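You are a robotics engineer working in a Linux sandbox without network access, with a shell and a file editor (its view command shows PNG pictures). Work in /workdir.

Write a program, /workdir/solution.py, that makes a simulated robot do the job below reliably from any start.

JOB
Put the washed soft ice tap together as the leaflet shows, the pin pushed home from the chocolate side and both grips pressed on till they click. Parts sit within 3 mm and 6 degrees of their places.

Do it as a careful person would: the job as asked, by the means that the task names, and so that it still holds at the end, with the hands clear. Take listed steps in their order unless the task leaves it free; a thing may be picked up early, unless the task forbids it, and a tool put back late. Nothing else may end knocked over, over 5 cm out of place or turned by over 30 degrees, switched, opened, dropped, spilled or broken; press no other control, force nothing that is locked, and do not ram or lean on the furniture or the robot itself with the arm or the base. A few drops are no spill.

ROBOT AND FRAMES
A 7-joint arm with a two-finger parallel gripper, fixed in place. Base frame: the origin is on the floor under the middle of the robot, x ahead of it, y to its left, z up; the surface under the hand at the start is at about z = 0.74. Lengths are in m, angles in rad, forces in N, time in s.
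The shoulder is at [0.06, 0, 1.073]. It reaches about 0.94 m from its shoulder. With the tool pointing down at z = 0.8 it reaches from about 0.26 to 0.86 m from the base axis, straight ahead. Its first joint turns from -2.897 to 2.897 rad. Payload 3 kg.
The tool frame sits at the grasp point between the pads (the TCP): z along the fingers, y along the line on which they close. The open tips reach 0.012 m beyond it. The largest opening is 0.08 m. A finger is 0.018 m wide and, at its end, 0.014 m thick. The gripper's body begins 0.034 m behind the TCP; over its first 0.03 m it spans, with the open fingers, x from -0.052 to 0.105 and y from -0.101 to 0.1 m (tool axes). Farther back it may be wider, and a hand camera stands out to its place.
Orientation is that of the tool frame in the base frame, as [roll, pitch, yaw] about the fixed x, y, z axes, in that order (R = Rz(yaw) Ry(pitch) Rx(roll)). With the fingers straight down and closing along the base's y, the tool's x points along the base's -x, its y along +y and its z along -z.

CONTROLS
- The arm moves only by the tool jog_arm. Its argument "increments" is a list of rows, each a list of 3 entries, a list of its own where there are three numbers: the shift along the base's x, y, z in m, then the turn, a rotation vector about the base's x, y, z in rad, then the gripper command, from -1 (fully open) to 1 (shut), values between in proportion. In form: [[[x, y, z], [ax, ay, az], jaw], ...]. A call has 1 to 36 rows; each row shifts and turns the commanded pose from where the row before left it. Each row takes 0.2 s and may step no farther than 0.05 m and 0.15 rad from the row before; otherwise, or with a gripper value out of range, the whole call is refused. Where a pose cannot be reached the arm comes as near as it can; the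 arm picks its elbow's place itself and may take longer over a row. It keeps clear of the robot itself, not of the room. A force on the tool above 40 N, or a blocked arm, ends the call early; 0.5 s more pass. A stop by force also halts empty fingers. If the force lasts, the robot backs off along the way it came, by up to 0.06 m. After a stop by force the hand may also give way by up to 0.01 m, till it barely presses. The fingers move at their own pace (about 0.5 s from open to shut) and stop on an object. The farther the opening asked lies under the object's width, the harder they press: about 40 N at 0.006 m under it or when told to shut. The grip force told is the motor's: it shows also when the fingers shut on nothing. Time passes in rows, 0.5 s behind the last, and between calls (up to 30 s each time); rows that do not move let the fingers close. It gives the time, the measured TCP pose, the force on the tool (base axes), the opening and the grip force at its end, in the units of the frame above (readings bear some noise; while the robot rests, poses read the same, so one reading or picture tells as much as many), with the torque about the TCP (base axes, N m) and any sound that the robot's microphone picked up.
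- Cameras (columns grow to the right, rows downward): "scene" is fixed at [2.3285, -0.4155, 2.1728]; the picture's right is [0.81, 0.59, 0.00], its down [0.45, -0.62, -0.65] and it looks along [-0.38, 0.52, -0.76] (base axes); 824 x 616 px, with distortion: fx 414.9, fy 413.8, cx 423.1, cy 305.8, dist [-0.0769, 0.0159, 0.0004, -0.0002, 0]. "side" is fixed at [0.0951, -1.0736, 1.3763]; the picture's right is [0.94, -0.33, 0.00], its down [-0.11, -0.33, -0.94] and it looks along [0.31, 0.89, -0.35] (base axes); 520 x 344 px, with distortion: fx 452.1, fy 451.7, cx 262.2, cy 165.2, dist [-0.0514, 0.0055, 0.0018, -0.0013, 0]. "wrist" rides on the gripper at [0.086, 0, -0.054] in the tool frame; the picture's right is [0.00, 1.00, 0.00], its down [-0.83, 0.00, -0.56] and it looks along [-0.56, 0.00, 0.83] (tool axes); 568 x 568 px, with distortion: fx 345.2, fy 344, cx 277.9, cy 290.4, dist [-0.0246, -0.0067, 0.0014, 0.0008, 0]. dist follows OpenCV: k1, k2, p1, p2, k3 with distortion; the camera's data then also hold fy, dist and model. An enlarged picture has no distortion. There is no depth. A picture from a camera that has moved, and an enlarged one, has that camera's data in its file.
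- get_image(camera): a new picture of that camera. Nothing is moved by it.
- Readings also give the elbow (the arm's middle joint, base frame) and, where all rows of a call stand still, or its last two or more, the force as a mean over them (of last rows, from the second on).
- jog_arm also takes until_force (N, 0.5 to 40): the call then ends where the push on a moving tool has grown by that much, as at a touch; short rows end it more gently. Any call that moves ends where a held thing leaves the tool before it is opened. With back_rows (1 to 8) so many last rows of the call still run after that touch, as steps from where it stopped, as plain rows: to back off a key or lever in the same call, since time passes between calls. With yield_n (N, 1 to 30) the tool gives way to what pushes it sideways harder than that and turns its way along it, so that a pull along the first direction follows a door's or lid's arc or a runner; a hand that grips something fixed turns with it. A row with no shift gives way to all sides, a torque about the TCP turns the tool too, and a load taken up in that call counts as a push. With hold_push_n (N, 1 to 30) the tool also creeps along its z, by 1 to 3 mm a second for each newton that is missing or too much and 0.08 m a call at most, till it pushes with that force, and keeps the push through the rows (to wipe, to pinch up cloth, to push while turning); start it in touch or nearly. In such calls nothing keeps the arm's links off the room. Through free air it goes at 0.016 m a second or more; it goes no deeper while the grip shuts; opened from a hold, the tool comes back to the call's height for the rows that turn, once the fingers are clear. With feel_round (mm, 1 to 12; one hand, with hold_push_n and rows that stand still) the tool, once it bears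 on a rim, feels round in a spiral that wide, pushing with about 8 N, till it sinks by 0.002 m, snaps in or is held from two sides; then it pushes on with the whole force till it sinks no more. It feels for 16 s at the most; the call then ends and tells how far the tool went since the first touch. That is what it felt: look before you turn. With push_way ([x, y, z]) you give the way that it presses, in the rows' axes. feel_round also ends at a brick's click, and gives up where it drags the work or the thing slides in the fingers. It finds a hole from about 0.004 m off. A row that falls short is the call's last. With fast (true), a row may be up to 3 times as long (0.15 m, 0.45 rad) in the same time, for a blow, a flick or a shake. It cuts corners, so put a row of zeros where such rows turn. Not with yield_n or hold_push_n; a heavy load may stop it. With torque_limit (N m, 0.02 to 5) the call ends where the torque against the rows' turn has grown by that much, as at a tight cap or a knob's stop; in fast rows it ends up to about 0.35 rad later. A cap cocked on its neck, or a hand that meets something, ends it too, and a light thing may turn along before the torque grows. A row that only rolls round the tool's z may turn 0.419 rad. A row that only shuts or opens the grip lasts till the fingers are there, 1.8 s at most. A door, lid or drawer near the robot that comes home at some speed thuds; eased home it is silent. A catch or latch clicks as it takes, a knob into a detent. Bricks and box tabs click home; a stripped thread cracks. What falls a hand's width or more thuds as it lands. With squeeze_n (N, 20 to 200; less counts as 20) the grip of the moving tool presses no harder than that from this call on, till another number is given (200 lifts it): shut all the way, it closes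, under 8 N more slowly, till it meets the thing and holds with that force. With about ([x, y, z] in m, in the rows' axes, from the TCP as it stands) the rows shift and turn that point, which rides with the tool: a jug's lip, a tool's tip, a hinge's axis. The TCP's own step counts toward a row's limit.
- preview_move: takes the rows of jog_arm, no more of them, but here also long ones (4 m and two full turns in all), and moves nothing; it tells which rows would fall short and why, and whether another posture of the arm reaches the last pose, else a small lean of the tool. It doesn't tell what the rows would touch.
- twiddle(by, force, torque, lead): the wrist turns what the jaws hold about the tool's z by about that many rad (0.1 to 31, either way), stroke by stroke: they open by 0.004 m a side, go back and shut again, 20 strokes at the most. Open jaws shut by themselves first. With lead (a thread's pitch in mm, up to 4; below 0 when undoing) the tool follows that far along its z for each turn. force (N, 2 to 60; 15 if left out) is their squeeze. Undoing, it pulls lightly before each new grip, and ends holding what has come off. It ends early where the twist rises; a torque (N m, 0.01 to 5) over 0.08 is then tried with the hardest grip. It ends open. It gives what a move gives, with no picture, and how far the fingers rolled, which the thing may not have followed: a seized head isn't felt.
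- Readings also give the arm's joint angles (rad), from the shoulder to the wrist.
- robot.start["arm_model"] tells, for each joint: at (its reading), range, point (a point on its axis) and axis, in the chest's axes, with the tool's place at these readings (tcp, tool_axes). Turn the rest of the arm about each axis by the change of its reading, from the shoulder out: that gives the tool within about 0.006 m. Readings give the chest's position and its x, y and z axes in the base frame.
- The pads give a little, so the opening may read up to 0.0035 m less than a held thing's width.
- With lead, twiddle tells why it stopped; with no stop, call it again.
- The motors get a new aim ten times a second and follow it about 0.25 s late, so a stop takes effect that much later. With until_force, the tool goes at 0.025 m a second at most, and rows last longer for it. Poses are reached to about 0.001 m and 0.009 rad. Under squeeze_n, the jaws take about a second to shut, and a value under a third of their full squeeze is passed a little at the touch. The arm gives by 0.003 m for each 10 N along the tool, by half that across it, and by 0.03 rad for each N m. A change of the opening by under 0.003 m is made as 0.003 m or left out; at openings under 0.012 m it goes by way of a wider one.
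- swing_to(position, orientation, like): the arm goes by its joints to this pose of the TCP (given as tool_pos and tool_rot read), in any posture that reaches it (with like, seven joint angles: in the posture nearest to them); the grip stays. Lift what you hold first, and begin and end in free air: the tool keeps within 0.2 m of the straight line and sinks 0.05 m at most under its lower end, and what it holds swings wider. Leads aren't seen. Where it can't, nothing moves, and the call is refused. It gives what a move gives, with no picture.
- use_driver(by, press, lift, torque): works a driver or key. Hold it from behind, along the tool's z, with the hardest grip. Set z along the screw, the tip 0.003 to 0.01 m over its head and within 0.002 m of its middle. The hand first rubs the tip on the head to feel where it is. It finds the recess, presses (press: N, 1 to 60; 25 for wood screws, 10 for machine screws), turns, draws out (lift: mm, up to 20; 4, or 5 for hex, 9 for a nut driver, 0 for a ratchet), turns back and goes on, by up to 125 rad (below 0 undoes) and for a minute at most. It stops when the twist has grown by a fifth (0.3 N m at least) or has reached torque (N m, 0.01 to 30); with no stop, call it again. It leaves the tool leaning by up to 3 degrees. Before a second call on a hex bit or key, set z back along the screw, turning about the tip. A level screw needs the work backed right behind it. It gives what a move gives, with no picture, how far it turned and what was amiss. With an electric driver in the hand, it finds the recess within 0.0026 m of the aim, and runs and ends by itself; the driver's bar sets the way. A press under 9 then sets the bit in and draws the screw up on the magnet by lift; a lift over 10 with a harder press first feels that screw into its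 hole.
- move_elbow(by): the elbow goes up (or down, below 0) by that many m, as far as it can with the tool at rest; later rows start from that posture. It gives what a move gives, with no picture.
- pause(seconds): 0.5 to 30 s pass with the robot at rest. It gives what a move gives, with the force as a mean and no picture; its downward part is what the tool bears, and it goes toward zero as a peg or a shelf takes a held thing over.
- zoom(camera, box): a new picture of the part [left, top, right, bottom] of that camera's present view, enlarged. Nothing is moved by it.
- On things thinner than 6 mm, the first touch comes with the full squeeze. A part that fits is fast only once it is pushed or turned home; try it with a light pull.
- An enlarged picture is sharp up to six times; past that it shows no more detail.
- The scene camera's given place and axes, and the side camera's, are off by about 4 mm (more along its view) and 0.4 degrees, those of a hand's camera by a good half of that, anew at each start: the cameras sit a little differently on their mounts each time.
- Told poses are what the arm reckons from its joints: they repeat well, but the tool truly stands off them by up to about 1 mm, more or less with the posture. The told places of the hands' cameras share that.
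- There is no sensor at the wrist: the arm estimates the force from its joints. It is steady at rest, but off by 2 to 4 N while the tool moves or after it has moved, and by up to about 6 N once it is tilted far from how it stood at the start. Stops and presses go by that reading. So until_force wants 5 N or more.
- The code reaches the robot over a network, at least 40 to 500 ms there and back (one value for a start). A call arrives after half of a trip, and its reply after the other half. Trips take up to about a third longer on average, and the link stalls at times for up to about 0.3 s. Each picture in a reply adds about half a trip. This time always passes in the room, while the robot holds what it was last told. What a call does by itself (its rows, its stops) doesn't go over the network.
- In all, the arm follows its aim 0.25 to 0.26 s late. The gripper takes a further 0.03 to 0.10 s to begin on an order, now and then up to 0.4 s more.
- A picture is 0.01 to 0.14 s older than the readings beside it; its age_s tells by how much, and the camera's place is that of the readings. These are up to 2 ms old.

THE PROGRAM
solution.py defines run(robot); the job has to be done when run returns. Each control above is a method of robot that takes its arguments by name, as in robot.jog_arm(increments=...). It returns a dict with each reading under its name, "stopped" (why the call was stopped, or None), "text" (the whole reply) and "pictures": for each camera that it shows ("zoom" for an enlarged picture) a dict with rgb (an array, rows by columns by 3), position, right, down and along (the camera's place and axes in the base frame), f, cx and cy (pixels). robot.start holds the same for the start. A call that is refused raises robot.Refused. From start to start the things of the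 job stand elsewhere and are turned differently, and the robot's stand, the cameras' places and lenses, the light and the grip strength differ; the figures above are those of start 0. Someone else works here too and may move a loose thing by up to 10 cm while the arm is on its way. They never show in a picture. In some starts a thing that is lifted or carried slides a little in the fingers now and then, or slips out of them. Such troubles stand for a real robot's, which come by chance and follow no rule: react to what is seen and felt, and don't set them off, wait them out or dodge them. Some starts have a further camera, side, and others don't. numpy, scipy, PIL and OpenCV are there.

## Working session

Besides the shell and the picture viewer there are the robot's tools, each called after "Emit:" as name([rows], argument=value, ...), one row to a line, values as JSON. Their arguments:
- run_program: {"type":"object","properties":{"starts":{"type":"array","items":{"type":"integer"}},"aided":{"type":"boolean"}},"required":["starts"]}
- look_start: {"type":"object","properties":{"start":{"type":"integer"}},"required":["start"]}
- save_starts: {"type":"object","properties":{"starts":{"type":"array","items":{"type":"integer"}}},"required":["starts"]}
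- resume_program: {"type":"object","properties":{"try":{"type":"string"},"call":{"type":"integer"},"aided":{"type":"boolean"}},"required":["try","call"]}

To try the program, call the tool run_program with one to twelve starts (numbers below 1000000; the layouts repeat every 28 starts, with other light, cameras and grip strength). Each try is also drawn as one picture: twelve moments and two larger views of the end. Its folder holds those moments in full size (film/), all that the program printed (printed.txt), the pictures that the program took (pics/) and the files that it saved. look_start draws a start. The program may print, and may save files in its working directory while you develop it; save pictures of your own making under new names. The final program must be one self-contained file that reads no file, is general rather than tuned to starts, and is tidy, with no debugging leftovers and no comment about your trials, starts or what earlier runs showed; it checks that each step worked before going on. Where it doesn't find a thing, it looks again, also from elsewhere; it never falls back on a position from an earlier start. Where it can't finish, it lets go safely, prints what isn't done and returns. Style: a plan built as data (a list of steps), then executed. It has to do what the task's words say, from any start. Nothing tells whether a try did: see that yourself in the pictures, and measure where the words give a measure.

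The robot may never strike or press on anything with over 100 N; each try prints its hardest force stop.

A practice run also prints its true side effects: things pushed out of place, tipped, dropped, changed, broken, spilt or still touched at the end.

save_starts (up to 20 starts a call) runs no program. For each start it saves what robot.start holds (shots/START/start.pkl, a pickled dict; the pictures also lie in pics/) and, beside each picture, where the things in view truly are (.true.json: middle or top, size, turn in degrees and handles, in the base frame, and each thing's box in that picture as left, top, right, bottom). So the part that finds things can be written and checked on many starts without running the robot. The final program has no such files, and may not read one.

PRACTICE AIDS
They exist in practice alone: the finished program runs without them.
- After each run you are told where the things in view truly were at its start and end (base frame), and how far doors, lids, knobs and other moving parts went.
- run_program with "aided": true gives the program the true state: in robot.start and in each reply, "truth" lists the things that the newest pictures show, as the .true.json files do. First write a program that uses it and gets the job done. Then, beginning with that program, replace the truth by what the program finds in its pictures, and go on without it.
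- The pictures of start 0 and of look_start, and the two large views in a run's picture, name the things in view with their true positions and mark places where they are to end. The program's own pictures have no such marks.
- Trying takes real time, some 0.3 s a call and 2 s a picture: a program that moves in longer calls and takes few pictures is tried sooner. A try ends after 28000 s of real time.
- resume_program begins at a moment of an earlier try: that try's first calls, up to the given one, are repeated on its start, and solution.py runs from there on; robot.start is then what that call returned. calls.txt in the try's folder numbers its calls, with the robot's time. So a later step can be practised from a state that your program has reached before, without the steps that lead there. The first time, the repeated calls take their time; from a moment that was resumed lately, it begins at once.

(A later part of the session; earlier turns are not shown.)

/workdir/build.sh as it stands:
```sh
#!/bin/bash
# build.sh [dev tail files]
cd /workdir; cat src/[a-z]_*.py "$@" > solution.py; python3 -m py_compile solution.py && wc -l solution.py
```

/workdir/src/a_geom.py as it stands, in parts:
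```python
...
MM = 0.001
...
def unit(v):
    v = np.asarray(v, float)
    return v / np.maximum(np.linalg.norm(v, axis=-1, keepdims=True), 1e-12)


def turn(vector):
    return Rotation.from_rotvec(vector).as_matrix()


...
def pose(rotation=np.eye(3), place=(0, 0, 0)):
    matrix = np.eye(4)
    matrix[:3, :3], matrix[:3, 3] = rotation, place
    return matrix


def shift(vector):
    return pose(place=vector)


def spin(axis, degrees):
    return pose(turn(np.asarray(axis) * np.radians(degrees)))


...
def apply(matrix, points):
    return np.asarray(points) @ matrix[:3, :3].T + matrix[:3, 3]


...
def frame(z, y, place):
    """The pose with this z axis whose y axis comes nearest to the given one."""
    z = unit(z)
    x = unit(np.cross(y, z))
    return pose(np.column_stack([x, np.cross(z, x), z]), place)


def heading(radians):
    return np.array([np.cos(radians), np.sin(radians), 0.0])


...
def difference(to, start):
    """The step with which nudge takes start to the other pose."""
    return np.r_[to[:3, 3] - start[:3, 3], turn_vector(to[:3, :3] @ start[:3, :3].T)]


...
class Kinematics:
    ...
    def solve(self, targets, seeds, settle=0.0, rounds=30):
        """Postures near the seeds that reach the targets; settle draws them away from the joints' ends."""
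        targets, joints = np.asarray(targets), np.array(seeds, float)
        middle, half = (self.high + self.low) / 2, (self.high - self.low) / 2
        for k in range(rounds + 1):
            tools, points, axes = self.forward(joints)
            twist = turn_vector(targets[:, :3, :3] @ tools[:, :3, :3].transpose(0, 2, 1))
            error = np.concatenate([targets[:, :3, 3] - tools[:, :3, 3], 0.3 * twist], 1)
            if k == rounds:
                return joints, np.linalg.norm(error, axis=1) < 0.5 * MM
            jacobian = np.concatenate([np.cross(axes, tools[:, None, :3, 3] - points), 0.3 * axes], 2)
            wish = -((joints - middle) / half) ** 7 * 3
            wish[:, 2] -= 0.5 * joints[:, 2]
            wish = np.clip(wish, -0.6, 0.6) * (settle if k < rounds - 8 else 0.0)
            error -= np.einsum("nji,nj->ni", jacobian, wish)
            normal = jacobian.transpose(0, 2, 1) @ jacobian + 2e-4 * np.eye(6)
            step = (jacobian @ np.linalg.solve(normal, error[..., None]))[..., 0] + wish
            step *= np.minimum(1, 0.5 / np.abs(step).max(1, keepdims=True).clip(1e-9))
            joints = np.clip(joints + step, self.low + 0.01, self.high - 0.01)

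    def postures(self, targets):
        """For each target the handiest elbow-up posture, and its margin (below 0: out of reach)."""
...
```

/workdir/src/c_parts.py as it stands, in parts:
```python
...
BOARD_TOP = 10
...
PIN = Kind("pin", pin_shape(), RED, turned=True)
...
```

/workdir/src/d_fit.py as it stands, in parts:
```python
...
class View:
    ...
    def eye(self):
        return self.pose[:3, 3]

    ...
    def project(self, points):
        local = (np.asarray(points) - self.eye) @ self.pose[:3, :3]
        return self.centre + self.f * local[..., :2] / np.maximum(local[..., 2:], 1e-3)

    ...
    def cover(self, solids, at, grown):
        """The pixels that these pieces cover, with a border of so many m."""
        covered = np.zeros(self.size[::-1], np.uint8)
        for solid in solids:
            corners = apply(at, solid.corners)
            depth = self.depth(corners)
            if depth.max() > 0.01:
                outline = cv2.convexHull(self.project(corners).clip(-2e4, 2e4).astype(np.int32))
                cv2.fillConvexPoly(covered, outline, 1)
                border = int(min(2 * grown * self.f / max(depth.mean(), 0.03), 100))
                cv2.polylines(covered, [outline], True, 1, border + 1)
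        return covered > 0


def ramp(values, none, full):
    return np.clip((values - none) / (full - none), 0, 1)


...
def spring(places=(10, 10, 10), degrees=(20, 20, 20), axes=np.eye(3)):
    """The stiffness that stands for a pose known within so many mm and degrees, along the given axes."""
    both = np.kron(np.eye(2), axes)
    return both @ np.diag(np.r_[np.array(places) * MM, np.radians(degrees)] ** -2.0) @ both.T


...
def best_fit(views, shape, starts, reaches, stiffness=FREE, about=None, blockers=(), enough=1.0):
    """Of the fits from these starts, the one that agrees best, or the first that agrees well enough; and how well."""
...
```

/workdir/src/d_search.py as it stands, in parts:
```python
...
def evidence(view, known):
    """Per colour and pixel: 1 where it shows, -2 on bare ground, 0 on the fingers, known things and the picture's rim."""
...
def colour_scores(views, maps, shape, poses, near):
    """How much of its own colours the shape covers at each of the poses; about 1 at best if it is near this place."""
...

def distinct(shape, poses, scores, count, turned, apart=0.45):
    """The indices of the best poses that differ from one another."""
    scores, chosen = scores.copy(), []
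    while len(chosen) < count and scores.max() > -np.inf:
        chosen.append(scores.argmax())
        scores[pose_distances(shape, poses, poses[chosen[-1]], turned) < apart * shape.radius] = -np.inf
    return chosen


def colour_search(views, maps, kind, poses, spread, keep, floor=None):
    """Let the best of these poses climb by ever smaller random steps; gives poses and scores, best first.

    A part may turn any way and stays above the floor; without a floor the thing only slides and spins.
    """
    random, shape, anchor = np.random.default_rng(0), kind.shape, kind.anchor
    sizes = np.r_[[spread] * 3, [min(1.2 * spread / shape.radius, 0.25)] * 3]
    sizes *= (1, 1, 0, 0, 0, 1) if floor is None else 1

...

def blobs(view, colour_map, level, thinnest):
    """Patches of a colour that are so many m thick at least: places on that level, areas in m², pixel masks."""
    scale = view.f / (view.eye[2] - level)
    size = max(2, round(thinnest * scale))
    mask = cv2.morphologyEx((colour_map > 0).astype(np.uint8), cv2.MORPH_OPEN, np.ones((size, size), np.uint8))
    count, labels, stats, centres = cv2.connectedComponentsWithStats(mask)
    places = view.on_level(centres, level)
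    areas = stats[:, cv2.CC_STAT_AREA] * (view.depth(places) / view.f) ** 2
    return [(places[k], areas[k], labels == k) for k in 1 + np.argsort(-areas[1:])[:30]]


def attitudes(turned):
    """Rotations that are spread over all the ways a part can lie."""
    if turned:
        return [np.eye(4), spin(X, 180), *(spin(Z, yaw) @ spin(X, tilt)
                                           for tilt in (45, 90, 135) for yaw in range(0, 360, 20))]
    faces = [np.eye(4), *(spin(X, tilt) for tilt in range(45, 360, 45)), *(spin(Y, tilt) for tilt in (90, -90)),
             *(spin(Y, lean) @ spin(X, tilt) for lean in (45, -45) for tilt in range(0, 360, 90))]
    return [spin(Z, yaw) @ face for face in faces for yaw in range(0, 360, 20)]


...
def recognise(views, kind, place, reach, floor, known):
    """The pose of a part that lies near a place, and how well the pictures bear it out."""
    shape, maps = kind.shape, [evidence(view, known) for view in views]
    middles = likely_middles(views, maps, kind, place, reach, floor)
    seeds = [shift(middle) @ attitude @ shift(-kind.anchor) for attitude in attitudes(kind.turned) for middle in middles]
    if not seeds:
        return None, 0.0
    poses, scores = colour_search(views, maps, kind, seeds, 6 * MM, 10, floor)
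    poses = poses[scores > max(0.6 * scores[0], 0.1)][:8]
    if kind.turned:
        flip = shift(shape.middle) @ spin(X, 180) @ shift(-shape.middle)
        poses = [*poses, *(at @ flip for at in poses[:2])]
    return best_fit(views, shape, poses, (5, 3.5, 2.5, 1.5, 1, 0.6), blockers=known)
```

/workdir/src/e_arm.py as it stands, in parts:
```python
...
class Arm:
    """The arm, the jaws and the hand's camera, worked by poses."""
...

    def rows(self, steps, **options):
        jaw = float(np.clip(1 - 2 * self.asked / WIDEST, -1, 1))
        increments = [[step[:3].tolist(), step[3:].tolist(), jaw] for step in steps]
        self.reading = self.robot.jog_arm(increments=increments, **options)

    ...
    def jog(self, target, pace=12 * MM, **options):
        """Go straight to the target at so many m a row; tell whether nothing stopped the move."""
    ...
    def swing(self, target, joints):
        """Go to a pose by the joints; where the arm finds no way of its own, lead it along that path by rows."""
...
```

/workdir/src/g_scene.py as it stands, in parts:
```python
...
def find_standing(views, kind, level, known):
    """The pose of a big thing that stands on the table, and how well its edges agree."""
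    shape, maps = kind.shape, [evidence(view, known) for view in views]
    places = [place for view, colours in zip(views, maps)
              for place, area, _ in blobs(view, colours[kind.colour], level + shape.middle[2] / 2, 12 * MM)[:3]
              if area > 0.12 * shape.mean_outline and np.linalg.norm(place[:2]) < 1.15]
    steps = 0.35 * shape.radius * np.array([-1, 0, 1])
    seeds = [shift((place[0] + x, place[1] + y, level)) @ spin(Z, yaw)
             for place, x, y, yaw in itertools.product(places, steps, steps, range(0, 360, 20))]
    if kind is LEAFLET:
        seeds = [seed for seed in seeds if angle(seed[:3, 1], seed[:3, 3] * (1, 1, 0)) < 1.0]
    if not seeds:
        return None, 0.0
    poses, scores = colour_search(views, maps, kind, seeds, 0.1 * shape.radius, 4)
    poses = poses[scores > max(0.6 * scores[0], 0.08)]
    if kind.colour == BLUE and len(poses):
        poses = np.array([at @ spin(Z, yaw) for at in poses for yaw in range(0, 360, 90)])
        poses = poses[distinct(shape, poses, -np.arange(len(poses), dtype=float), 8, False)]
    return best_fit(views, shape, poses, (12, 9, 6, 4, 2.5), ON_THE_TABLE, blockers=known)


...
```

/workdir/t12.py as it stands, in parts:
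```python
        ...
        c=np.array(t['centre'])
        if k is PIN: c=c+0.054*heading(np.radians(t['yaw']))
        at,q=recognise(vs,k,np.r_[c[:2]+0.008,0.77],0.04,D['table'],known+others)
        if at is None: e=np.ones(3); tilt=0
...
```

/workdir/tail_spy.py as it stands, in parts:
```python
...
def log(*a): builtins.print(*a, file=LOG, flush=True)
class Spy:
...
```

```bash
cd /workdir; grep -v "swing\|^left" runs/016_start0/log.txt | sed "s/{'until_force': /U/" | cut -c1-170 | awk '/pre vanilla/{p=1} p||/in hand|block|truth/'
```

```text
in hand [ -0.3    0.55  -0.45 -17.77  -1.91  -0.03] 0.93 [('draw valve', array([0.77, 0.79, 0.54]), 1), ('draw valve', array([ -7.23, -41.21, -45.46]), 0)]
in hand [-0.29 -0.2   0.39 -2.11 -0.85  0.03] 0.91 [('draw valve', array([0.21, 1.01, 0.04]), 1), ('draw valve', array([ -15.79,  218.01, -122.96]), 0)]
block [ 0.15 -0.   -0.15  0.8   0.91  0.18]
in hand [ 0.46 -0.07 -0.03 -1.76  6.57  0.07] 0.55 [('draw valve', array([0.42, 0.87, 0.49]), 0), ('draw valve', array([-16.58, 216.87, -37.51]), 0)]
truth [('draw valve', array([-28.42,  11.33,  87.28]), 0), ('draw valve', array([ -82.22, -198.45,   49.13]), 0)]
in hand [-0.27  0.   -0.3  -6.41  3.01  0.07] 0.93 [('draw valve', array([  16.7 , -214.35,   -6.38]), 0), ('draw valve', array([-0.3 ,  1.65,  0.62]), 0)]
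in hand [-0.48 -0.87 -0.05  4.16 -2.35  0.02] 0.92 [('draw valve', array([ 53.65,  20.6 , -84.63]), 0), ('draw valve', array([0.65, 1.6 , 0.37]), 0)]
block [-0.13  0.08 -0.14  1.43  0.54 -0.35]
in hand [ 0.42  0.21 -0.05 -1.51  5.1  -0.1 ] 0.58 [('draw valve', array([52.94, 19.06,  0.21]), 0), ('draw valve', array([0.94, 1.06, 0.21]), 0)]
truth [('draw valve', array([-28.42,  11.33,  87.28]), 0), ('draw valve', array([26.6 , 11.79, 87.28]), 0)]
pre vanilla lever [-0.94 -1.26  0.24  2.96  1.24 -1.31] 0.94
   63 105s jog_a 4  p[657.2   0.6 832.2] F[-0.3 -0.2 -0.4] w28.8 g0  
   64 107s jog_a 9 U12} p[656.8   0.5 807.3] F[-0.1 -0.4 -1.1] w28.8 g0  
   65 108s jog_a 1  p[656.7   0.4 807.1] F[-0.2 -0.5 -1.1] w13.4 g40  
   66 110s jog_a 4  p[656.9   0.8 852. ] F[-0.1 -0.9 -2.5] w13.4 g40  
in hand [-0.89 -0.56  0.32  2.47  3.25  2.83] 0.76 [('vanilla lever', array([-0.1 ,  1.28,  0.56]), 1)]
in hand [  0.17  -0.12  -0.31 -10.26  -7.94   0.17] 0.95 [('vanilla lever', array([0.98, 1.  , 0.45]), 1)]
block [-0.13 -0.15 -0.08 -0.05  1.41 -3.27]
end [662.18 172.42 896.37] way [ 0.32 -0.95 -0.  ]
   73 117s jog_a 1  p[643.4 227.9 896.3] F[ 0.6  0.5 -2.3] w13.4 g40  
mouth error [-0.26  0.51 -0.11 -3.25  1.42 -5.11]
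   74 119s jog_a 8 U25} p[646. 220. 896.] F[-0.3 -0.2 -1.3] w13.4 g40  
   75 121s jog_a 8 U25} p[648.7 213.2 896.2] F[-0.5  0.4 -1.2] w13.4 g40  
   76 124s jog_a 8 U25} p[651.  205.7 896.4] F[ 0.3  0.3 -1.2] w13.4 g40  
   77 126s jog_a 8 U25} p[653.6 198.5 896.1] F[ 0.4  0.6 -0.9] w13.4 g40  
   78 128s jog_a 8 U25} p[655.7 191.5 896.1] F[ 1.6  0.5 -1.5] w13.4 g40  
   79 130s jog_a 8 U25} p[658.5 184.5 896.3] F[ 0.7 -0.2 -1.7] w13.4 g39  
   80 132s jog_a 4 U25} p[659.3 180.  896. ] F[ 0.5 -0.7 -3. ] w13.4 g40  
   81 133s jog_a 2 U25} p[659.8 179.1 896.3] F[-0.1 -0.1 -2.3] w13.4 g40  
   82 134s jog_a 2 U25} p[660.8 176.8 896. ] F[-0.5  0.1 -1.6] w13.4 g40  
   83 135s jog_a 2 U25} p[661.8 174.7 896.5] F[ 0.1  0.8 -1.9] w13.4 g40  
   84 136s jog_a 2 U25} p[661.6 173.2 896.6] F[ 0.6  1.  -1.7] w13.4 g40  
   85 137s jog_a 2 U25} p[661.6 171.5 896.5] F[ 0.3  0.9 -2.1] w13.4 g40  
   86 138s jog_a 2 U25} p[662.3 171.1 896.8] F[-0.3  2.7 -1.7] w13.4 g40  
   87 139s jog_a 2 U25} p[662.7 170.5 897.1] F[-1.4  6.3 -1.4] w13.4 g40  
   88 140s jog_a 2 U25} p[662.9 170.  897.2] F[-1.9  8.5 -0.1] w13.4 g40  
in hand [ 0.15  0.02  0.01  1.25  8.97 -1.41] 0.94 [('vanilla lever', array([0.79, 1.7 , 0.3 ]), 1)]
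   90 142s jog_a 3  p[661.9 173.1 895.3] F[ 0.  -0.1 -2.2] w13.4 g40  
   91 143s jog_a 1  p[661.9 173.1 895.3] F[-0.1 -0.1 -1.8] w22.4 g0  
   92 144s jog_a 4  p[661.3 173.3 938.9] F[-0.2  0.1 -1.7] w22.4 g0  
truth [('vanilla lever', array([-28.48,  -7.68, 137.26]), 0)]
   94 146s jog_a 1  p[661.3 173.2 938.7] F[-0.2  0.  -1.5] w30.4 g0  
pre chocolate lever [ -1.39  -1.32   0.07  -0.51  -2.67 -10.36] 0.92
   98 156s jog_a 4  p[ 651.7 -109.8  831.2] F[ 1.1 -0.4  0.3] w30.4 g0  
   99 159s jog_a 9 U12} p[ 652.3 -109.3  806.9] F[ 1.4 -0.4 -0.5] w30.4 g0  
   100 160s jog_a 1  p[ 651.5 -110.1  806.9] F[ 1.2 -0.3 -0.2] w13.4 g40  
   101 161s jog_a 4  p[ 651.5 -109.5  852.2] F[-0.2  0.7 -3.1] w13.4 g40  
in hand [-0.51  0.65  0.46 -4.81  0.13 -2.51] 0.8 [('chocolate lever', array([1.37, 0.34, 0.41]), 1)]
in hand [ 1.11 -1.9  -0.28 11.76 19.91 -2.34] 0.88 [('chocolate lever', array([0.24, 1.78, 0.67]), 0)]
block [-0.02  0.05 -0.15  0.07 -0.34  0.74]
end [608.75 154.71 896.47] way [ 0.32 -0.95 -0.  ]
   107 172s jog_a 1  p[589.9 209.1 895.9] F[-0.6  0.1 -1. ] w13.4 g40  
mouth error [-0.33 -0.58 -0.61  0.38 -4.19  0.8 ]
   108 175s jog_a 8 U25} p[592.9 202.5 896.8] F[ 0.3  0.4 -0.6] w13.4 g40  
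   109 177s jog_a 8 U25} p[595.  195.7 896.4] F[ 1.   1.2 -1.7] w13.4 g40  
   110 179s jog_a 8 U25} p[597.7 187.6 896.5] F[-0.4  0.8 -1.7] w13.4 g41  
   111 181s jog_a 8 U25} p[600.2 180.6 896.3] F[-0.5  0.4 -1.9] w13.4 g40  
   112 184s jog_a 8 U25} p[601.7 173.2 896.5] F[ 0.7  0.6 -1.2] w13.4 g40  
   113 186s jog_a 8 U25} p[604.1 166.  896.2] F[-0.2  0.6 -1. ] w13.4 g40  
   114 187s jog_a 4 U25} p[605.4 163.2 896.1] F[ 0.8  0.7 -1.1] w13.4 g40  
   115 188s jog_a 2 U25} p[606.7 161.5 896. ] F[ 0.9  0.7 -1. ] w13.4 g40  
   116 189s jog_a 2 U25} p[607.  159.1 896.6] F[ 0.8  0.8 -0.8] w13.4 g40  
   117 190s jog_a 2 U25} p[607.5 156.7 896.5] F[ 0.7  0.3 -1.1] w13.4 g40  
   118 191s jog_a 2 U25} p[608.4 155.9 896.5] F[ 1.   1.  -1.2] w13.4 g40  
   119 192s jog_a 2 U25} p[608.7 153.4 896.5] F[ 0.8  0.9 -0.9] w13.4 g41  
   120 193s jog_a 2 U25} p[608.6 152.9 896.5] F[ 0.3  4.  -0.7] w13.4 g40  
   121 194s jog_a 2 U25} p[609.3 152.8 896.7] F[-0.9  6.6 -0.5] w13.4 g40  
   122 196s jog_a 2 U25} p[609.  151.7 896.8] F[-1.1  7.8 -0.1] w13.4 g40  
   123 197s jog_a 2 U25} p[610.2 150.1 897.4] F[-2.5  8.7  1.7] w13.4 g40  
in hand [ 1.16  0.    0.14 -1.72 21.79  0.01] 0.89 [('chocolate lever', array([0.57, 1.89, 0.63]), 2)]
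   125 198s jog_a 3  p[608.9 154.  895.5] F[ 0.1  0.  -0.2] w13.4 g40  
   126 199s jog_a 1  p[608.9 153.9 895.5] F[ 0.1 -0.2  0.1] w22.4 g0  
   127 201s jog_a 4  p[608.2 154.5 939.3] F[ 0.7  0.1 -1.8] w22.4 g0  
truth [('chocolate lever', array([ 27.49,  -7.54, 137.26]), 0)]
   129 203s jog_a 1  p[608.1 154.5 938.9] F[ 0.7  0.1 -1.8] w34.5 g0  
pre pin [-1.3  -0.54 -0.14  5.69 -0.85 -0.37] 0.9
   133 213s jog_a 4  p[ 549.8 -138.   790.5] F[-0.1  0.2 -0.1] w34.5 g0  
   134 216s jog_a 9 U12} p[ 550.  -138.6  766. ] F[-0.3 -0.4  0.4] w34.5 g0  
   135 216s jog_a 1  p[ 549.8 -138.6  765.6] F[-0.8 -0.1  0.3] w16.5 g40  
   136 218s jog_a 4  p[ 549.3 -138.2  810.2] F[-0.4  0.5 -1.5] w16.5 g40  
in hand [-0.99  0.13 -0.59 -0.37  4.39  6.42] 0.95 [('pivot pin', array([0.42, 0.16, 1.22]), 15)]
   139 229s jog_a 36  p[455.2   9.8 845.9] F[ 0.2 -0.9 -0.7] w16.5 g40  
   140 237s jog_a 36  p[450.2  88.5 846.3] F[ 1.2 -0.1 -4.4] w16.5 g40  
   141 238s jog_a 6  p[453.9 106.1 851.4] F[ 0.7 -0.8 -5.6] w16.5 g40  
in hand [ 0.63 -0.26  1.11  0.41 -2.28 -0.13] 0.85 [('pivot pin', array([-0.66,  2.66,  0.68]), 45)]
block [-0.43 -1.56 -0.2   0.18 -0.65 -1.19]
end [571.31 144.58 850.85] way [0.95 0.32 0.  ]
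   144 240s jog_a 1  p[464.1 108.4 850.9] F[ 0.8 -0.6 -4.3] w16.5 g40  
mouth error [-0.12 -0.1   0.05  0.8  -0.25 -0.63]
   145 242s jog_a 8 U25} p[471.  110.9 850.4] F[ 0.7 -0.7 -4.5] w16.5 g40  
   146 244s jog_a 8 U25} p[478.1 113.4 850.3] F[-0.2  0.  -3.3] w16.5 g40  
   147 246s jog_a 8 U25} p[485.3 115.8 850.8] F[-0.4  0.1 -3.6] w16.5 g40  
   148 249s jog_a 8 U25} p[492.8 117.7 851.1] F[ 0.6 -0.6 -4.4] w16.5 g40  
   149 251s jog_a 8 U25} p[499.8 120.3 851. ] F[ 1.5  0.1 -3.9] w16.5 g40  
   150 253s jog_a 8 U25} p[506.7 122.2 850.7] F[ 1.   0.7 -3.2] w16.5 g40  
   151 255s jog_a 8 U25} p[514.7 124.8 850.5] F[ 0.5  0.2 -3.5] w16.5 g40  
   152 258s jog_a 8 U25} p[521.4 127.1 850.3] F[ 0.2 -0.1 -3.1] w16.5 g40  
   153 260s jog_a 8 U25} p[528.8 129.9 850.4] F[ 0.7 -0.4 -3.3] w16.5 g40  
   154 262s jog_a 8 U25} p[536.  132.5 850.7] F[ 0.4 -1.  -4.3] w16.5 g40  
   155 264s jog_a 8 U25} p[543.1 135.3 850.4] F[-0.7  0.7 -3.5] w16.5 g40  
   156 266s jog_a 8 U25} p[550.  137.1 850.4] F[-0.3  0.3 -4.3] w16.5 g40  
   157 269s jog_a 8 U25} p[557.6 139.4 850.2] F[ 0.4 -0.5 -4.2] w16.5 g40  
   158 270s jog_a 3 U25} p[560.3 140.9 850.7] F[ 0.6 -0.7 -3.3] w16.5 g40  
   159 271s jog_a 2 U25} p[562.2 141.4 850.6] F[ 0.3 -1.  -2.8] w16.5 g40  
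   160 272s jog_a 2 U25} p[563.6 141.6 850.2] F[ 0.1 -0.5 -3.1] w16.5 g40  
   161 273s jog_a 2 U25} p[565.6 141.7 850.6] F[ 0.1 -1.2 -3.1] w16.5 g40  
   162 274s jog_a 2 U25} p[566.9 142.9 850.5] F[-0.2 -1.3 -3.3] w16.5 g40  
   163 275s jog_a 2 U25} p[569.3 143.  850.4] F[-0.6 -0.7 -3.4] w16.5 g40  
   164 276s jog_a 2 U25} p[570.7 143.9 850.5] F[-0.8 -1.1 -3.7] w16.5 g40  
   165 277s jog_a 2 U25} p[572.5 144.1 850.6] F[-1.  -0.4 -3.8] w16.5 g40  
   166 278s jog_a 2 U25} p[573.3 144.6 850.5] F[-3.9 -2.1 -3.6] w16.5 g40  
   167 279s jog_a 2 U25} p[573.3 144.7 850.5] F[-12.1  -4.   -1.3] w16.5 g40  
   168 280s jog_a 2 U25} p[573.7 145.3 850.3] F[-16.   -4.8  -0.5] w16.5 g40  
in hand [-0.17 -0.15  0.04  0.31 -4.99  0.94] 0.74 [('pivot pin', array([-0.55,  2.15,  0.61]), 46)]
   170 282s jog_a 4  p[567.6 142.9 850.8] F[-0.5  1.6 -3.8] w16.5 g40  
   171 283s jog_a 1  p[567.4 142.8 850.8] F[-0.3  0.9 -3.6] w26.4 g0  
   172 284s jog_a 4  p[554.8 178.5 872.2] F[-0.3  0.7 -3.1] w26.4 g0  
truth [('pivot pin', array([ 12.9 , -22.65, 108.25]), 56)]
```

```bash
cd /workdir; grep -n -A12 "^   165 " runs/016_start0/log.txt | cut -c1-330; grep -i "click\|sound" runs/016_start0/log.txt | head
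```

```text
223:   165 277s jog_a 2 {'until_force': 25} p[572.5 144.1 850.6] F[-1.  -0.4 -3.8] w16.5 g40  
224-left -8 true -1.0 push 1.1 
225-   166 278s jog_a 2 {'until_force': 25} p[573.3 144.6 850.5] F[-3.9 -2.1 -3.6] w16.5 g40  
226-left -10 true -1.9 push 4.4 
227-   167 279s jog_a 2 {'until_force': 25} p[573.3 144.7 850.5] F[-12.1  -4.   -1.3] w16.5 g40  
228-left -12 true -1.9 push 12.7 
229-   168 280s jog_a 2 {'until_force': 25} p[573.7 145.3 850.3] F[-16.   -4.8  -0.5] w16.5 g40  
230-left -14 true -2.5 push 16.7 
231-in hand [-0.17 -0.15  0.04  0.31 -4.99  0.94] 0.74 [('pivot pin', array([-0.55,  2.15,  0.61]), 46)]
232-   170 282s jog_a 4  p[567.6 142.9 850.8] F[-0.5  1.6 -3.8] w16.5 g40  
233-   171 283s jog_a 1  p[567.4 142.8 850.8] F[-0.3  0.9 -3.6] w26.4 g0  
234-   172 284s jog_a 4  p[554.8 178.5 872.2] F[-0.3  0.7 -3.1] w26.4 g0  
235-truth [('pivot pin', array([ 12.9 , -22.65, 108.25]), 56)]
```

```bash
cd /workdir
cat > tail_t.py <<'E'
def run(robot):
    robot = Spy(robot); arm = Arm(robot); K = arm.kinematics
    T = frame(-Z, Y, (0.5,-0.05,0.98)); q = K.postures([T])[0][0]
    for name, way in (('x', X), ('y', Y), ('xy', unit((1,-1,0)))):
      for calls, dist, pace, opt in ((8, 8, 1, {}), (8, 8, 1, dict(until_force=25)), (8, 8, 4, dict(until_force=25)), (2, 32, 1, dict(until_force=25)), (1, 64, 2, dict(until_force=25)), (32, 2, 1, {})):
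        if name != 'x' and calls == 32: continue
        arm.swing(T, q); t0 = arm.reading['time_s']
        for k in range(calls): arm.jog(shift(way*dist*MM) @ arm.aim, pace*MM, **opt)
        e = difference(arm.tool, arm.aim)*1000; t1 = arm.reading['time_s']
        arm.rows(np.zeros((3,6)))
        log('RES', name, calls, dist, pace, opt, e, difference(arm.tool, arm.aim)[:3]*1000, round(t1-t0,1))
E
./build.sh tail_spy.py tail_t.py
```

```text
1379 solution.py
```

Emit:
run_program(starts=[0])

```text
start 0: the program ran to its end; ended at 267 s after 145 calls; force stops 0; side effects: none; picture: runs/017_start0/film.png
truly, at the start (base frame, m): soft ice tap block middle [0.642, 0.143, 0.8], turned -161.0 degrees; draw valve middle [0.664, 0.4, 0.789], turned -123.0 degrees; vanilla lever middle [0.667, -0.011, 0.789], turned -145.0 degrees; draw valve middle [0.656, 0.357, 0.789], turned 0.0 degrees; chocolate lever middle [0.639, -0.101, 0.789], turned 63.0 degrees; pivot pin middle [0.551, -0.081, 0.762], turned -90.0 degrees; lever grip middle [0.47, 0.372, 0.754], turned 79.0 degrees; lever grip middle [0.601, 0.272, 0.752], turned 166.0 degrees; lever board middle [0.595, -0.075, 0.752], turned -90.0 degrees
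truly, at the end (base frame, m): soft ice tap block middle [0.642, 0.143, 0.8], turned -161.0 degrees; draw valve middle [0.664, 0.4, 0.789], turned -123.0 degrees; vanilla lever middle [0.667, -0.011, 0.789], turned -145.0 degrees; draw valve middle [0.656, 0.357, 0.789], turned 0.0 degrees; chocolate lever middle [0.639, -0.101, 0.789], turned 63.0 degrees; pivot pin middle [0.551, -0.081, 0.762], turned -90.0 degrees; lever grip middle [0.47, 0.372, 0.754], turned 79.0 degrees; lever grip middle [0.601, 0.272, 0.752], turned 166.0 degrees; lever board middle [0.595, -0.075, 0.752], turned -90.0 degrees
```

```bash
cd /workdir; grep RES runs/017_start0/log.txt
```

```text
RES x 8 8 1 {} [-0.4  -0.1   0.1   0.59 -0.   -2.59] [-0.4 -0.1  0.3] 17.8
RES x 8 8 1 {'until_force': 25} [-0.7   0.   -0.1   0.59 -0.   -2.59] [-0.7  0.   0. ] 17.8
RES x 8 8 4 {'until_force': 25} [-0.1  -0.2  -0.3   0.59 -0.   -2.59] [-0.1 -0.2 -0.1] 8.2
RES x 2 32 1 {'until_force': 25} [-0.1   0.6  -0.3  -0.41  0.   -1.59] [-0.2  0.5 -0.2] 14.1
RES x 1 64 2 {'until_force': 25} [-0.3   0.3  -0.1  -0.41  0.   -1.59] [-0.3  0.3 -0.1] 7.0
RES x 32 2 1 {} [-0.1   0.    0.1  -0.41  0.   -1.59] [-0.1 -0.1  0.3] 33.0
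RES y 8 8 1 {} [ 0.2   0.2  -0.2  -0.41  0.   -1.59] [ 0.2  0.  -0.2] 17.9
RES y 8 8 1 {'until_force': 25} [ 0.6   0.3  -0.2   0.59 -0.   -1.59] [ 0.6  0.1 -0.2] 18.0
RES y 8 8 4 {'until_force': 25} [ 0.2  -0.7   0.    0.59 -0.   -1.59] [ 0.3 -0.6  0.4] 8.4
RES y 2 32 1 {'until_force': 25} [-0.1  -0.2  -0.3  -0.59  0.   -1.59] [-0.1 -0.4 -0.3] 14.0
RES y 1 64 2 {'until_force': 25} [ 0.2   0.3  -0.3  -0.59  0.   -1.59] [ 0.2  0.2 -0.2] 7.1
RES xy 8 8 1 {} [-0.05  0.55  0.1  -0.41  0.   -1.59] [-0.15  0.65  0.2 ] 17.9
RES xy 8 8 1 {'until_force': 25} [-0.15  0.05 -0.1  -0.41  0.   -1.59] [-0.15  0.15  0.  ] 17.9
RES xy 8 8 4 {'until_force': 25} [-0.55  0.05 -0.1  -0.41  0.   -1.59] [-0.45  0.35 -0.1 ] 8.4
RES xy 2 32 1 {'until_force': 25} [-0.55 -0.05 -0.1  -0.41  0.   -1.59] [-0.55  0.05 -0.1 ] 14.1
RES xy 1 64 2 {'until_force': 25} [-0.75  0.25  0.1  -0.41  0.   -1.59] [-0.85  0.35  0.2 ] 7.1
```

```bash
cd /workdir
python3 - <<'E'
s=open('src/d_fit.py').read()
old=s[s.index("            corners = apply(at, solid.corners)\n            depth = self.depth(corners)"):s.index("        return covered > 0")]
new='''            corners = apply(at, solid.corners)
            depth = self.depth(corners) - 0.01
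            ahead, behind = corners[depth > 0, None], corners[depth <= 0]
            if len(ahead):
                cuts = ahead + (behind - ahead) * (depth[depth > 0, None] / (depth[depth > 0, None] - depth[depth <= 0]))[..., None]
                outline = cv2.convexHull(self.project(np.vstack([ahead[:, 0], *cuts])).clip(-3e4, 3e4).astype(np.int32))
                cv2.fillConvexPoly(covered, outline, 1)
                border = int(min(2 * grown * self.f / max(depth.mean(), 0.03), 100))
                cv2.polylines(covered, [outline], True, 1, border + 1)
'''
s=s.replace(old,new); open('src/d_fit.py','w').write(s)
s=open('src/e_arm.py').read()
s=s.replace('''        increments = [[step[:3].tolist(), step[3:].tolist(), jaw] for step in steps]
''','''        steps = np.diff(np.cumsum(steps, 0).round(4), axis=0, prepend=0).round(4)
        increments = [[step[:3].tolist(), step[3:].tolist(), jaw] for step in steps]
''').replace('''    def rows(self, steps, **options):
''','''    def rows(self, steps, **options):
        """Send steps to the arm, which takes them to a tenth of a millimetre; their sum is kept."""
''')
open('src/e_arm.py','w').write(s)
E
python3 t12.py 0 1 2 4 6 7 8 9 11 13 16 17 18 > /tmp/o.txt; cut -c1-230 /tmp/o.txt
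```

```text
0: choc 0.92 pin 0.80 vani 0.95 grip 0.90 valv 0.92 valv 0.00 BAD[1000. 1000. 1000.] 0/0 grip 0.89 0.5
1: choc 0.40 BAD[-0. 10.  3.] 18/0 pin 0.83 vani 0.97 valv 0.88 grip 0.94 grip 0.95 valv 0.93 0.5
2: choc 0.91 pin 0.78 vani 0.90 valv 0.89 grip 0.88 valv 0.92 grip 0.90 0.5
4: pin 0.00 BAD[1000. 1000. 1000.] 0/11 choc 0.89 vani 0.91 grip 0.91 grip 0.92 valv 0.91 valv 0.00 BAD[1000. 1000. 1000.] 0/0 0.3
6: choc 0.90 pin 0.63 BAD[-1. -2.  6.] 81/11 vani 0.94 valv 0.70 grip 0.91 valv 0.89 grip 0.86 0.5
7: pin 0.00 BAD[1000. 1000. 1000.] 0/11 vani 0.93 choc 0.00 BAD[1000. 1000. 1000.] 0/0 valv 0.41 BAD[ 9. -2. 25.] 20/0 valv 0.90 grip 0.91 grip 0.93 0.4
8: pin 0.70 BAD[-0.  1. -5.] 95/11 choc 0.87 vani 0.30 BAD[ 7. -9. 18.] 80/92 grip 0.90 valv 0.91 grip 0.93 valv 0.88 0.6
9: choc 0.44 BAD[-6. 12.  1.] 5/0 pin 0.67 BAD[ 2. -1. -5.] 95/11 vani 0.96 grip 0.88 grip 0.93 valv 0.88 valv 0.91 0.4
11: pin 0.00 BAD[1000. 1000. 1000.] 0/11 vani 0.93 choc 0.44 BAD[-3.  0. -6.] 12/0 grip 0.71 BAD[ 0. -2.  0.] 96/87 valv 0.92 grip 0.75 valv 0.93 0.6
13: pin 0.80 vani 0.87 choc 0.38 BAD[ 5. -4. 18.] 77/83 valv 0.33 BAD[ 5. -5. 29.] 28/0 valv 0.46 BAD[-1.  1. -5.] 8/0 grip 0.92 grip 0.89 0.5
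16: pin 0.56 BAD[ -2. -13.  39.] 49/11 choc 0.95 vani 0.48 BAD[ -1. -20.   1.] 92/92 valv 0.93 valv 0.91 grip 0.95 grip 0.95 0.5
17: choc 0.65 BAD[-1.  4. -0.] 6/0 pin 0.60 BAD[ 0.  2. -6.] 96/11 vani 0.77 valv 0.29 BAD[ 7. -7. 33.] 156/0 grip 0.85 grip 0.82 valv 0.91 0.6
18: pin 0.80 vani 0.94 choc 0.84 grip 0.93 grip 0.94 valv 0.88 valv 0.91 0.4
```

View /workdir/v/a.png

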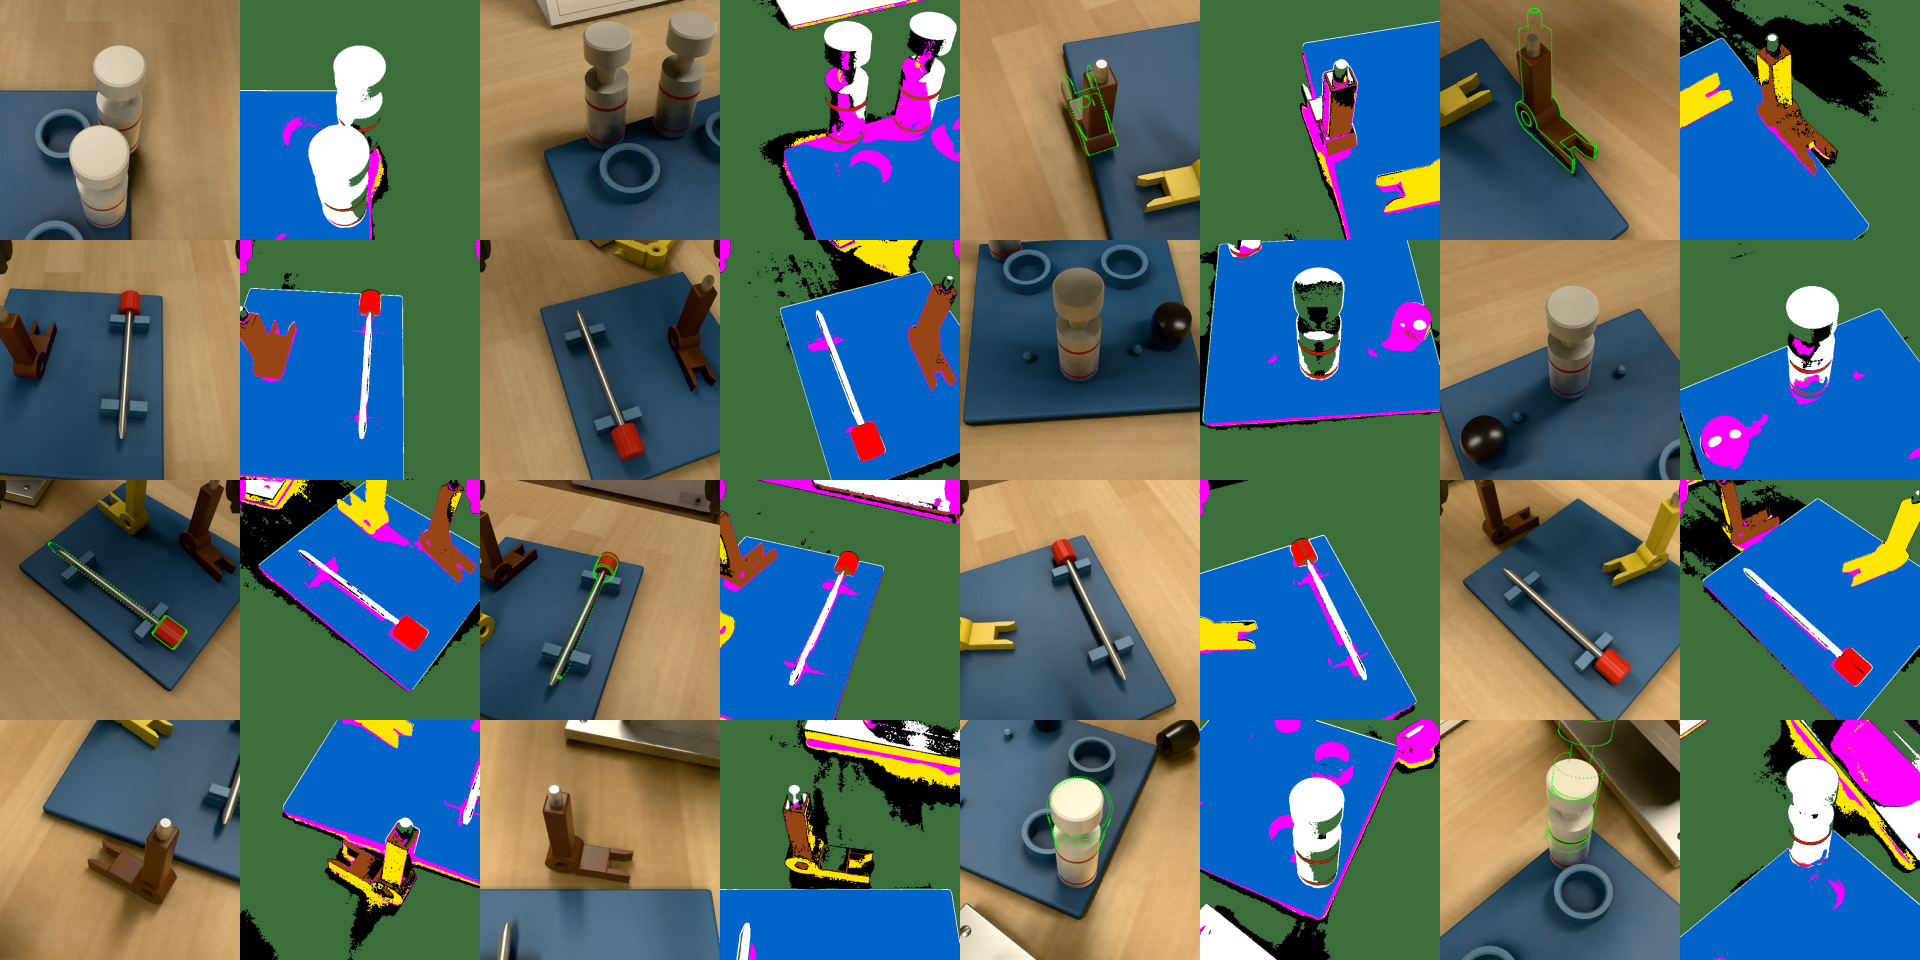

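```bash
cd /workdir; cp -r src /tmp/src_bak1; python3 - <<'E'
s=open('src/d_search.py').read()
a=s.index("def attitudes(turned)")
s=s[:a].rstrip()+"\n"
old=s[s.index("def colour_search"):s.index("def blobs")]
new='''def colour_search(views, maps, shape, poses, keep):
    """Let the best of these poses slide and spin by ever smaller random steps; gives poses and scores, best first."""
    random, poses = np.random.default_rng(0), np.asarray(poses)
    sizes = np.array([0.1 * shape.radius, 0.1 * shape.radius, 0, 0, 0, 0.12])

    def stepped(parents, steps):
        moved = parents.copy()
        moved[:, :3, :3] = turn(steps[:, 3:]) @ moved[:, :3, :3]
        moved[:, :3, 3] += steps[:, :3]
        return moved

    near = np.median(poses[:, :3, 3], 0) + shape.middle
    for count, scales in ((3 * keep, (1, 1, 0.8, 0.8)), (keep, (0.8, 0.6, 0.6, 0.5, 0.4, 0.3, 0.2, 0.15)), (keep, ())):
        scores = colour_scores(views, maps, shape, poses, near)
        chosen = distinct(shape, poses, scores, count)
        poses, scores = poses[chosen], scores[chosen]
        for scale in scales:
            steps = random.normal(size=(len(poses), 30, 6)) * sizes * scale
            children = stepped(np.repeat(poses, 30, 0), steps.reshape(-1, 6))
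            best = np.argsort(-colour_scores(views, maps, shape, children, near).reshape(-1, 30))[:, :5]
            poses = stepped(poses, np.take_along_axis(steps, best[..., None], 1).mean(1))
    return poses, scores


'''
s=s.replace(old,new).replace("def distinct(shape, poses, scores, count, turned, apart=0.45)","def distinct(shape, poses, scores, count, turned=False, apart=0.45)")
open('src/d_search.py','w').write(s)
s=open('src/g_scene.py').read()
s=s.replace("colour_search(views, maps, kind, seeds, 0.1 * shape.radius, 4)","colour_search(views, maps, shape, seeds, 4)").replace(", 8, False)]",", 8)]")
open('src/g_scene.py','w').write(s)
E
cat > src/d_spot.py <<'E'


# ---------------------------------------------------------------- searching pictures by outline

SLANTS = 8


@lru_cache(maxsize=None)
def resting_poses(shape, turned):
    """The ways a part can rest over the origin, on the table, on a board or propped on an edge."""
    yaws = [spin(Z, yaw) for yaw in np.arange(0, 360, 7.5)]
    if shape is PIN.shape:
        ways = [(spin(X, 90), yaws, [13]), (spin(X, 93), yaws, [0, BOARD_TOP])]
    elif turned:
        ways = [(np.eye(4), yaws[:1], [0, BOARD_TOP]), (spin(X, 180), yaws[:1], [0, BOARD_TOP]),
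                (spin(X, 90), yaws, [0, BOARD_TOP]), (spin(X, 100), yaws, [0]), (spin(X, 80), yaws, [0])]
    else:
        ways = [(face, yaws, [0, BOARD_TOP]) for face in (np.eye(4), spin(Y, 92), spin(Y, -92), spin(X, 94))]
        ways += [(spin(heading(prop), 12) @ spin(Y, side), yaws, [0]) for side in (90, -90) for prop in (0, 1.57, 3.14, 4.71)]
    poses = []
    for face, turns, levels in ways:
        face = face @ shift(-shape.middle)
        lowest = apply(face, shape.corners)[:, 2].min()
        poses += [shift((level * MM - lowest) * Z) @ yaw @ face for yaw in turns for level in levels]
    return np.array(poses)


@lru_cache(maxsize=None)
def outline_from(shape, sight):
    """Some evenly picked edge points and their ways, as they show from this side of a shape."""
    points, ways = shape.lines(np.eye(4), shape.middle + 0.3 * unit(sight))[:2]
    picks = np.linspace(0, len(points) - 1, 56).astype(int)
    return np.stack([points[picks], ways[picks]])


def edge_maps(view, scale):
    """For each slant, how strong an edge of that slant is near each pixel; scale is in pixels to the m."""
    stride = max(1, round(0.45 * MM * scale))
    tones = view.tones(0.8 * stride)
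    right, down = (np.roll(tones, -stride, axis) - np.roll(tones, stride, axis) for axis in (1, 0))
    xx, xy, yy = (np.sum(a * b, 2) for a, b in ((right, right), (right, down), (down, down)))
    strength, slant = ramp(np.sqrt(xx + yy), 0.04, 0.22) ** 0.7, np.arctan2(2 * xy, xx - yy) / 2
    reach = 2 * round(1.2 * MM * scale) + 1
    maps = []
    for k in range(SLANTS):
        fitting = (strength * ramp(np.abs(np.cos(slant - k * np.pi / SLANTS)), 0.87, 0.97)).astype(np.float32)
        fitting = cv2.GaussianBlur(cv2.dilate(fitting, np.ones((reach, reach))), (0, 0), 0.8 * MM * scale)
        maps.append(fitting - 0.5 * cv2.blur(fitting, (4 * reach, 4 * reach)))
    maps = np.array(maps)
    maps[:, [0, -1]] = maps[:, :, [0, -1]] = 0.15
    return maps


def outline_search(views, maps, kind, places, count):
    """The resting poses over these places, which lie near one another, whose outlines show best; and their scores."""
    centre = places.mean(0)
    poses, scores = shift(centre) @ resting_poses(kind.shape, kind.turned), 0
    for view, edges in zip(views, maps):
        sights = unit(np.einsum("nji,nj->ni", poses[:, :3, :3], view.eye - poses[:, :3, 3]))
        lines = np.array([outline_from(kind.shape, tuple(sight)) for sight in np.rint(5 * sights).astype(int)])
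        points, ways = (lines @ poses[:, None, :3, :3].transpose(0, 1, 3, 2)).transpose(1, 0, 2, 3)
        points = points + poses[:, None, :3, 3]
        along = view.project(points + MM * ways) - view.project(points)
        slants = np.rint(np.arctan2(along[..., 0], -along[..., 1]) / np.pi * SLANTS).astype(np.int32) % SLANTS
        seen = ((points - view.eye) @ view.pose[:3, :3]).astype(np.float32).transpose(2, 0, 1)
        moves = ((places - centre) @ view.pose[:3, :3]).astype(np.float32)
        layers, found = slants * np.int32(edges[0].size), []
        for move in moves:
            scale = np.float32(view.f) / np.maximum(seen[2] + move[2], 0.01)
            column, row = (((seen[k] + move[k]) * scale + np.float32(view.centre[k] + 0.5))
                           .clip(0, int(view.size[k]) - 1).astype(np.int32) for k in (0, 1))
            found.append(edges.ravel()[layers + row * np.int32(view.size[0]) + column].mean(1))
        scores = scores + np.array(found) / len(views)
    best = np.argsort(-scores, axis=None)[:count]
    place, rest = np.unravel_index(best, scores.shape)
    poses = poses[rest]
    poses[:, :3, 3] += places[place] - centre
    return poses, scores[place, rest]


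def grid(middle, reach, step):
    offsets = np.arange(-int(reach / step), int(reach / step) + 1) * step
    places = np.array(list(itertools.product(offsets, offsets, [0])))
    return middle + places[np.linalg.norm(places, axis=1) <= reach]


def recognise(views, kind, place, reach, floor, known):
    """The pose of a part that lies near a place, and how well the pictures bear it out."""
    shape, place = kind.shape, np.r_[place[:2], floor]
    edges = [edge_maps(view, view.f / view.depth(place + 0.02 * Z)) for view in views]
    poses, scores = outline_search(views, edges, kind, grid(place, reach, 3 * MM), 1500)
    scores = scores + 0.15 * colour_scores(views, [evidence(view, []) for view in views], shape, poses, place)
    poses = poses[distinct(shape, poses, scores, 10, kind.turned, 0.2)]
    return best_fit(views, shape, poses, (3, 2.2, 1.5, 1, 0.6), spring((4, 4, 2), (4, 4, 8)), blockers=known, enough=0.88)
E
sed -i "s/        if k is PIN: c=c+0.054\*heading(np.radians(t\['yaw'\]))//; s/known+others)/known)/; s/np.r_\[c\[:2\]+0.008,0.77\],0.04/np.r_[c[:2]+0.008,0.77],0.025/" t12.py
time python3 t12.py 0 1 2 4 6 7 8 9 11 13 16 17 18 > /tmp/o.txt; cut -c1-230 /tmp/o.txt
```

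```text
0: choc 0.92 pin 0.79 vani 0.95 grip 0.89 valv 0.92 valv 0.82 grip 0.89 0.3
1: choc 0.92 pin 0.72 vani 0.97 valv 0.88 grip 0.93 grip 0.94 valv 0.93 0.3
2: choc 0.91 pin 0.77 vani 0.90 valv 0.89 grip 0.88 valv 0.92 grip 0.90 0.3
4: pin 0.53 BAD[-3. -2. -5.] 95/11 choc 0.89 vani 0.91 grip 0.90 grip 0.92 valv 0.91 valv 0.92 0.3
6: choc 0.90 pin 0.71 BAD[ 2.  1. -4.] 92/11 vani 0.94 valv 0.69 grip 0.91 valv 0.89 grip 0.86 0.4
7: pin 0.82 vani 0.93 choc 0.92 valv 0.87 valv 0.90 grip 0.91 grip 0.93 0.3
8: pin 0.69 BAD[-0.  1. -4.] 94/11 choc 0.88 vani 0.83 grip 0.90 valv 0.91 grip 0.93 valv 0.88 0.6
9: choc 0.75 pin 0.65 BAD[ 2. -4. -4.] 92/11 vani 0.96 grip 0.89 grip 0.94 valv 0.88 valv 0.91 0.3
11: pin 0.85 vani 0.93 choc 0.96 grip 0.88 valv 0.92 grip 0.72 valv 0.93 0.3
13: pin 0.79 vani 0.66 choc 0.89 valv 0.87 valv 0.90 grip 0.92 grip 0.89 0.3
16: pin 0.82 choc 0.95 vani 0.91 valv 0.93 valv 0.91 grip 0.94 grip 0.96 0.3
17: choc 0.90 pin 0.80 vani 0.94 valv 0.89 grip 0.85 grip 0.82 valv 0.92 0.3
18: pin 0.62 BAD[ 2.  2. -5.] 96/11 vani 0.94 choc 0.84 grip 0.93 grip 0.94 valv 0.88 valv 0.90 0.3
real	0m38.133s
user	0m37.074s
sys	0m1.276s
```

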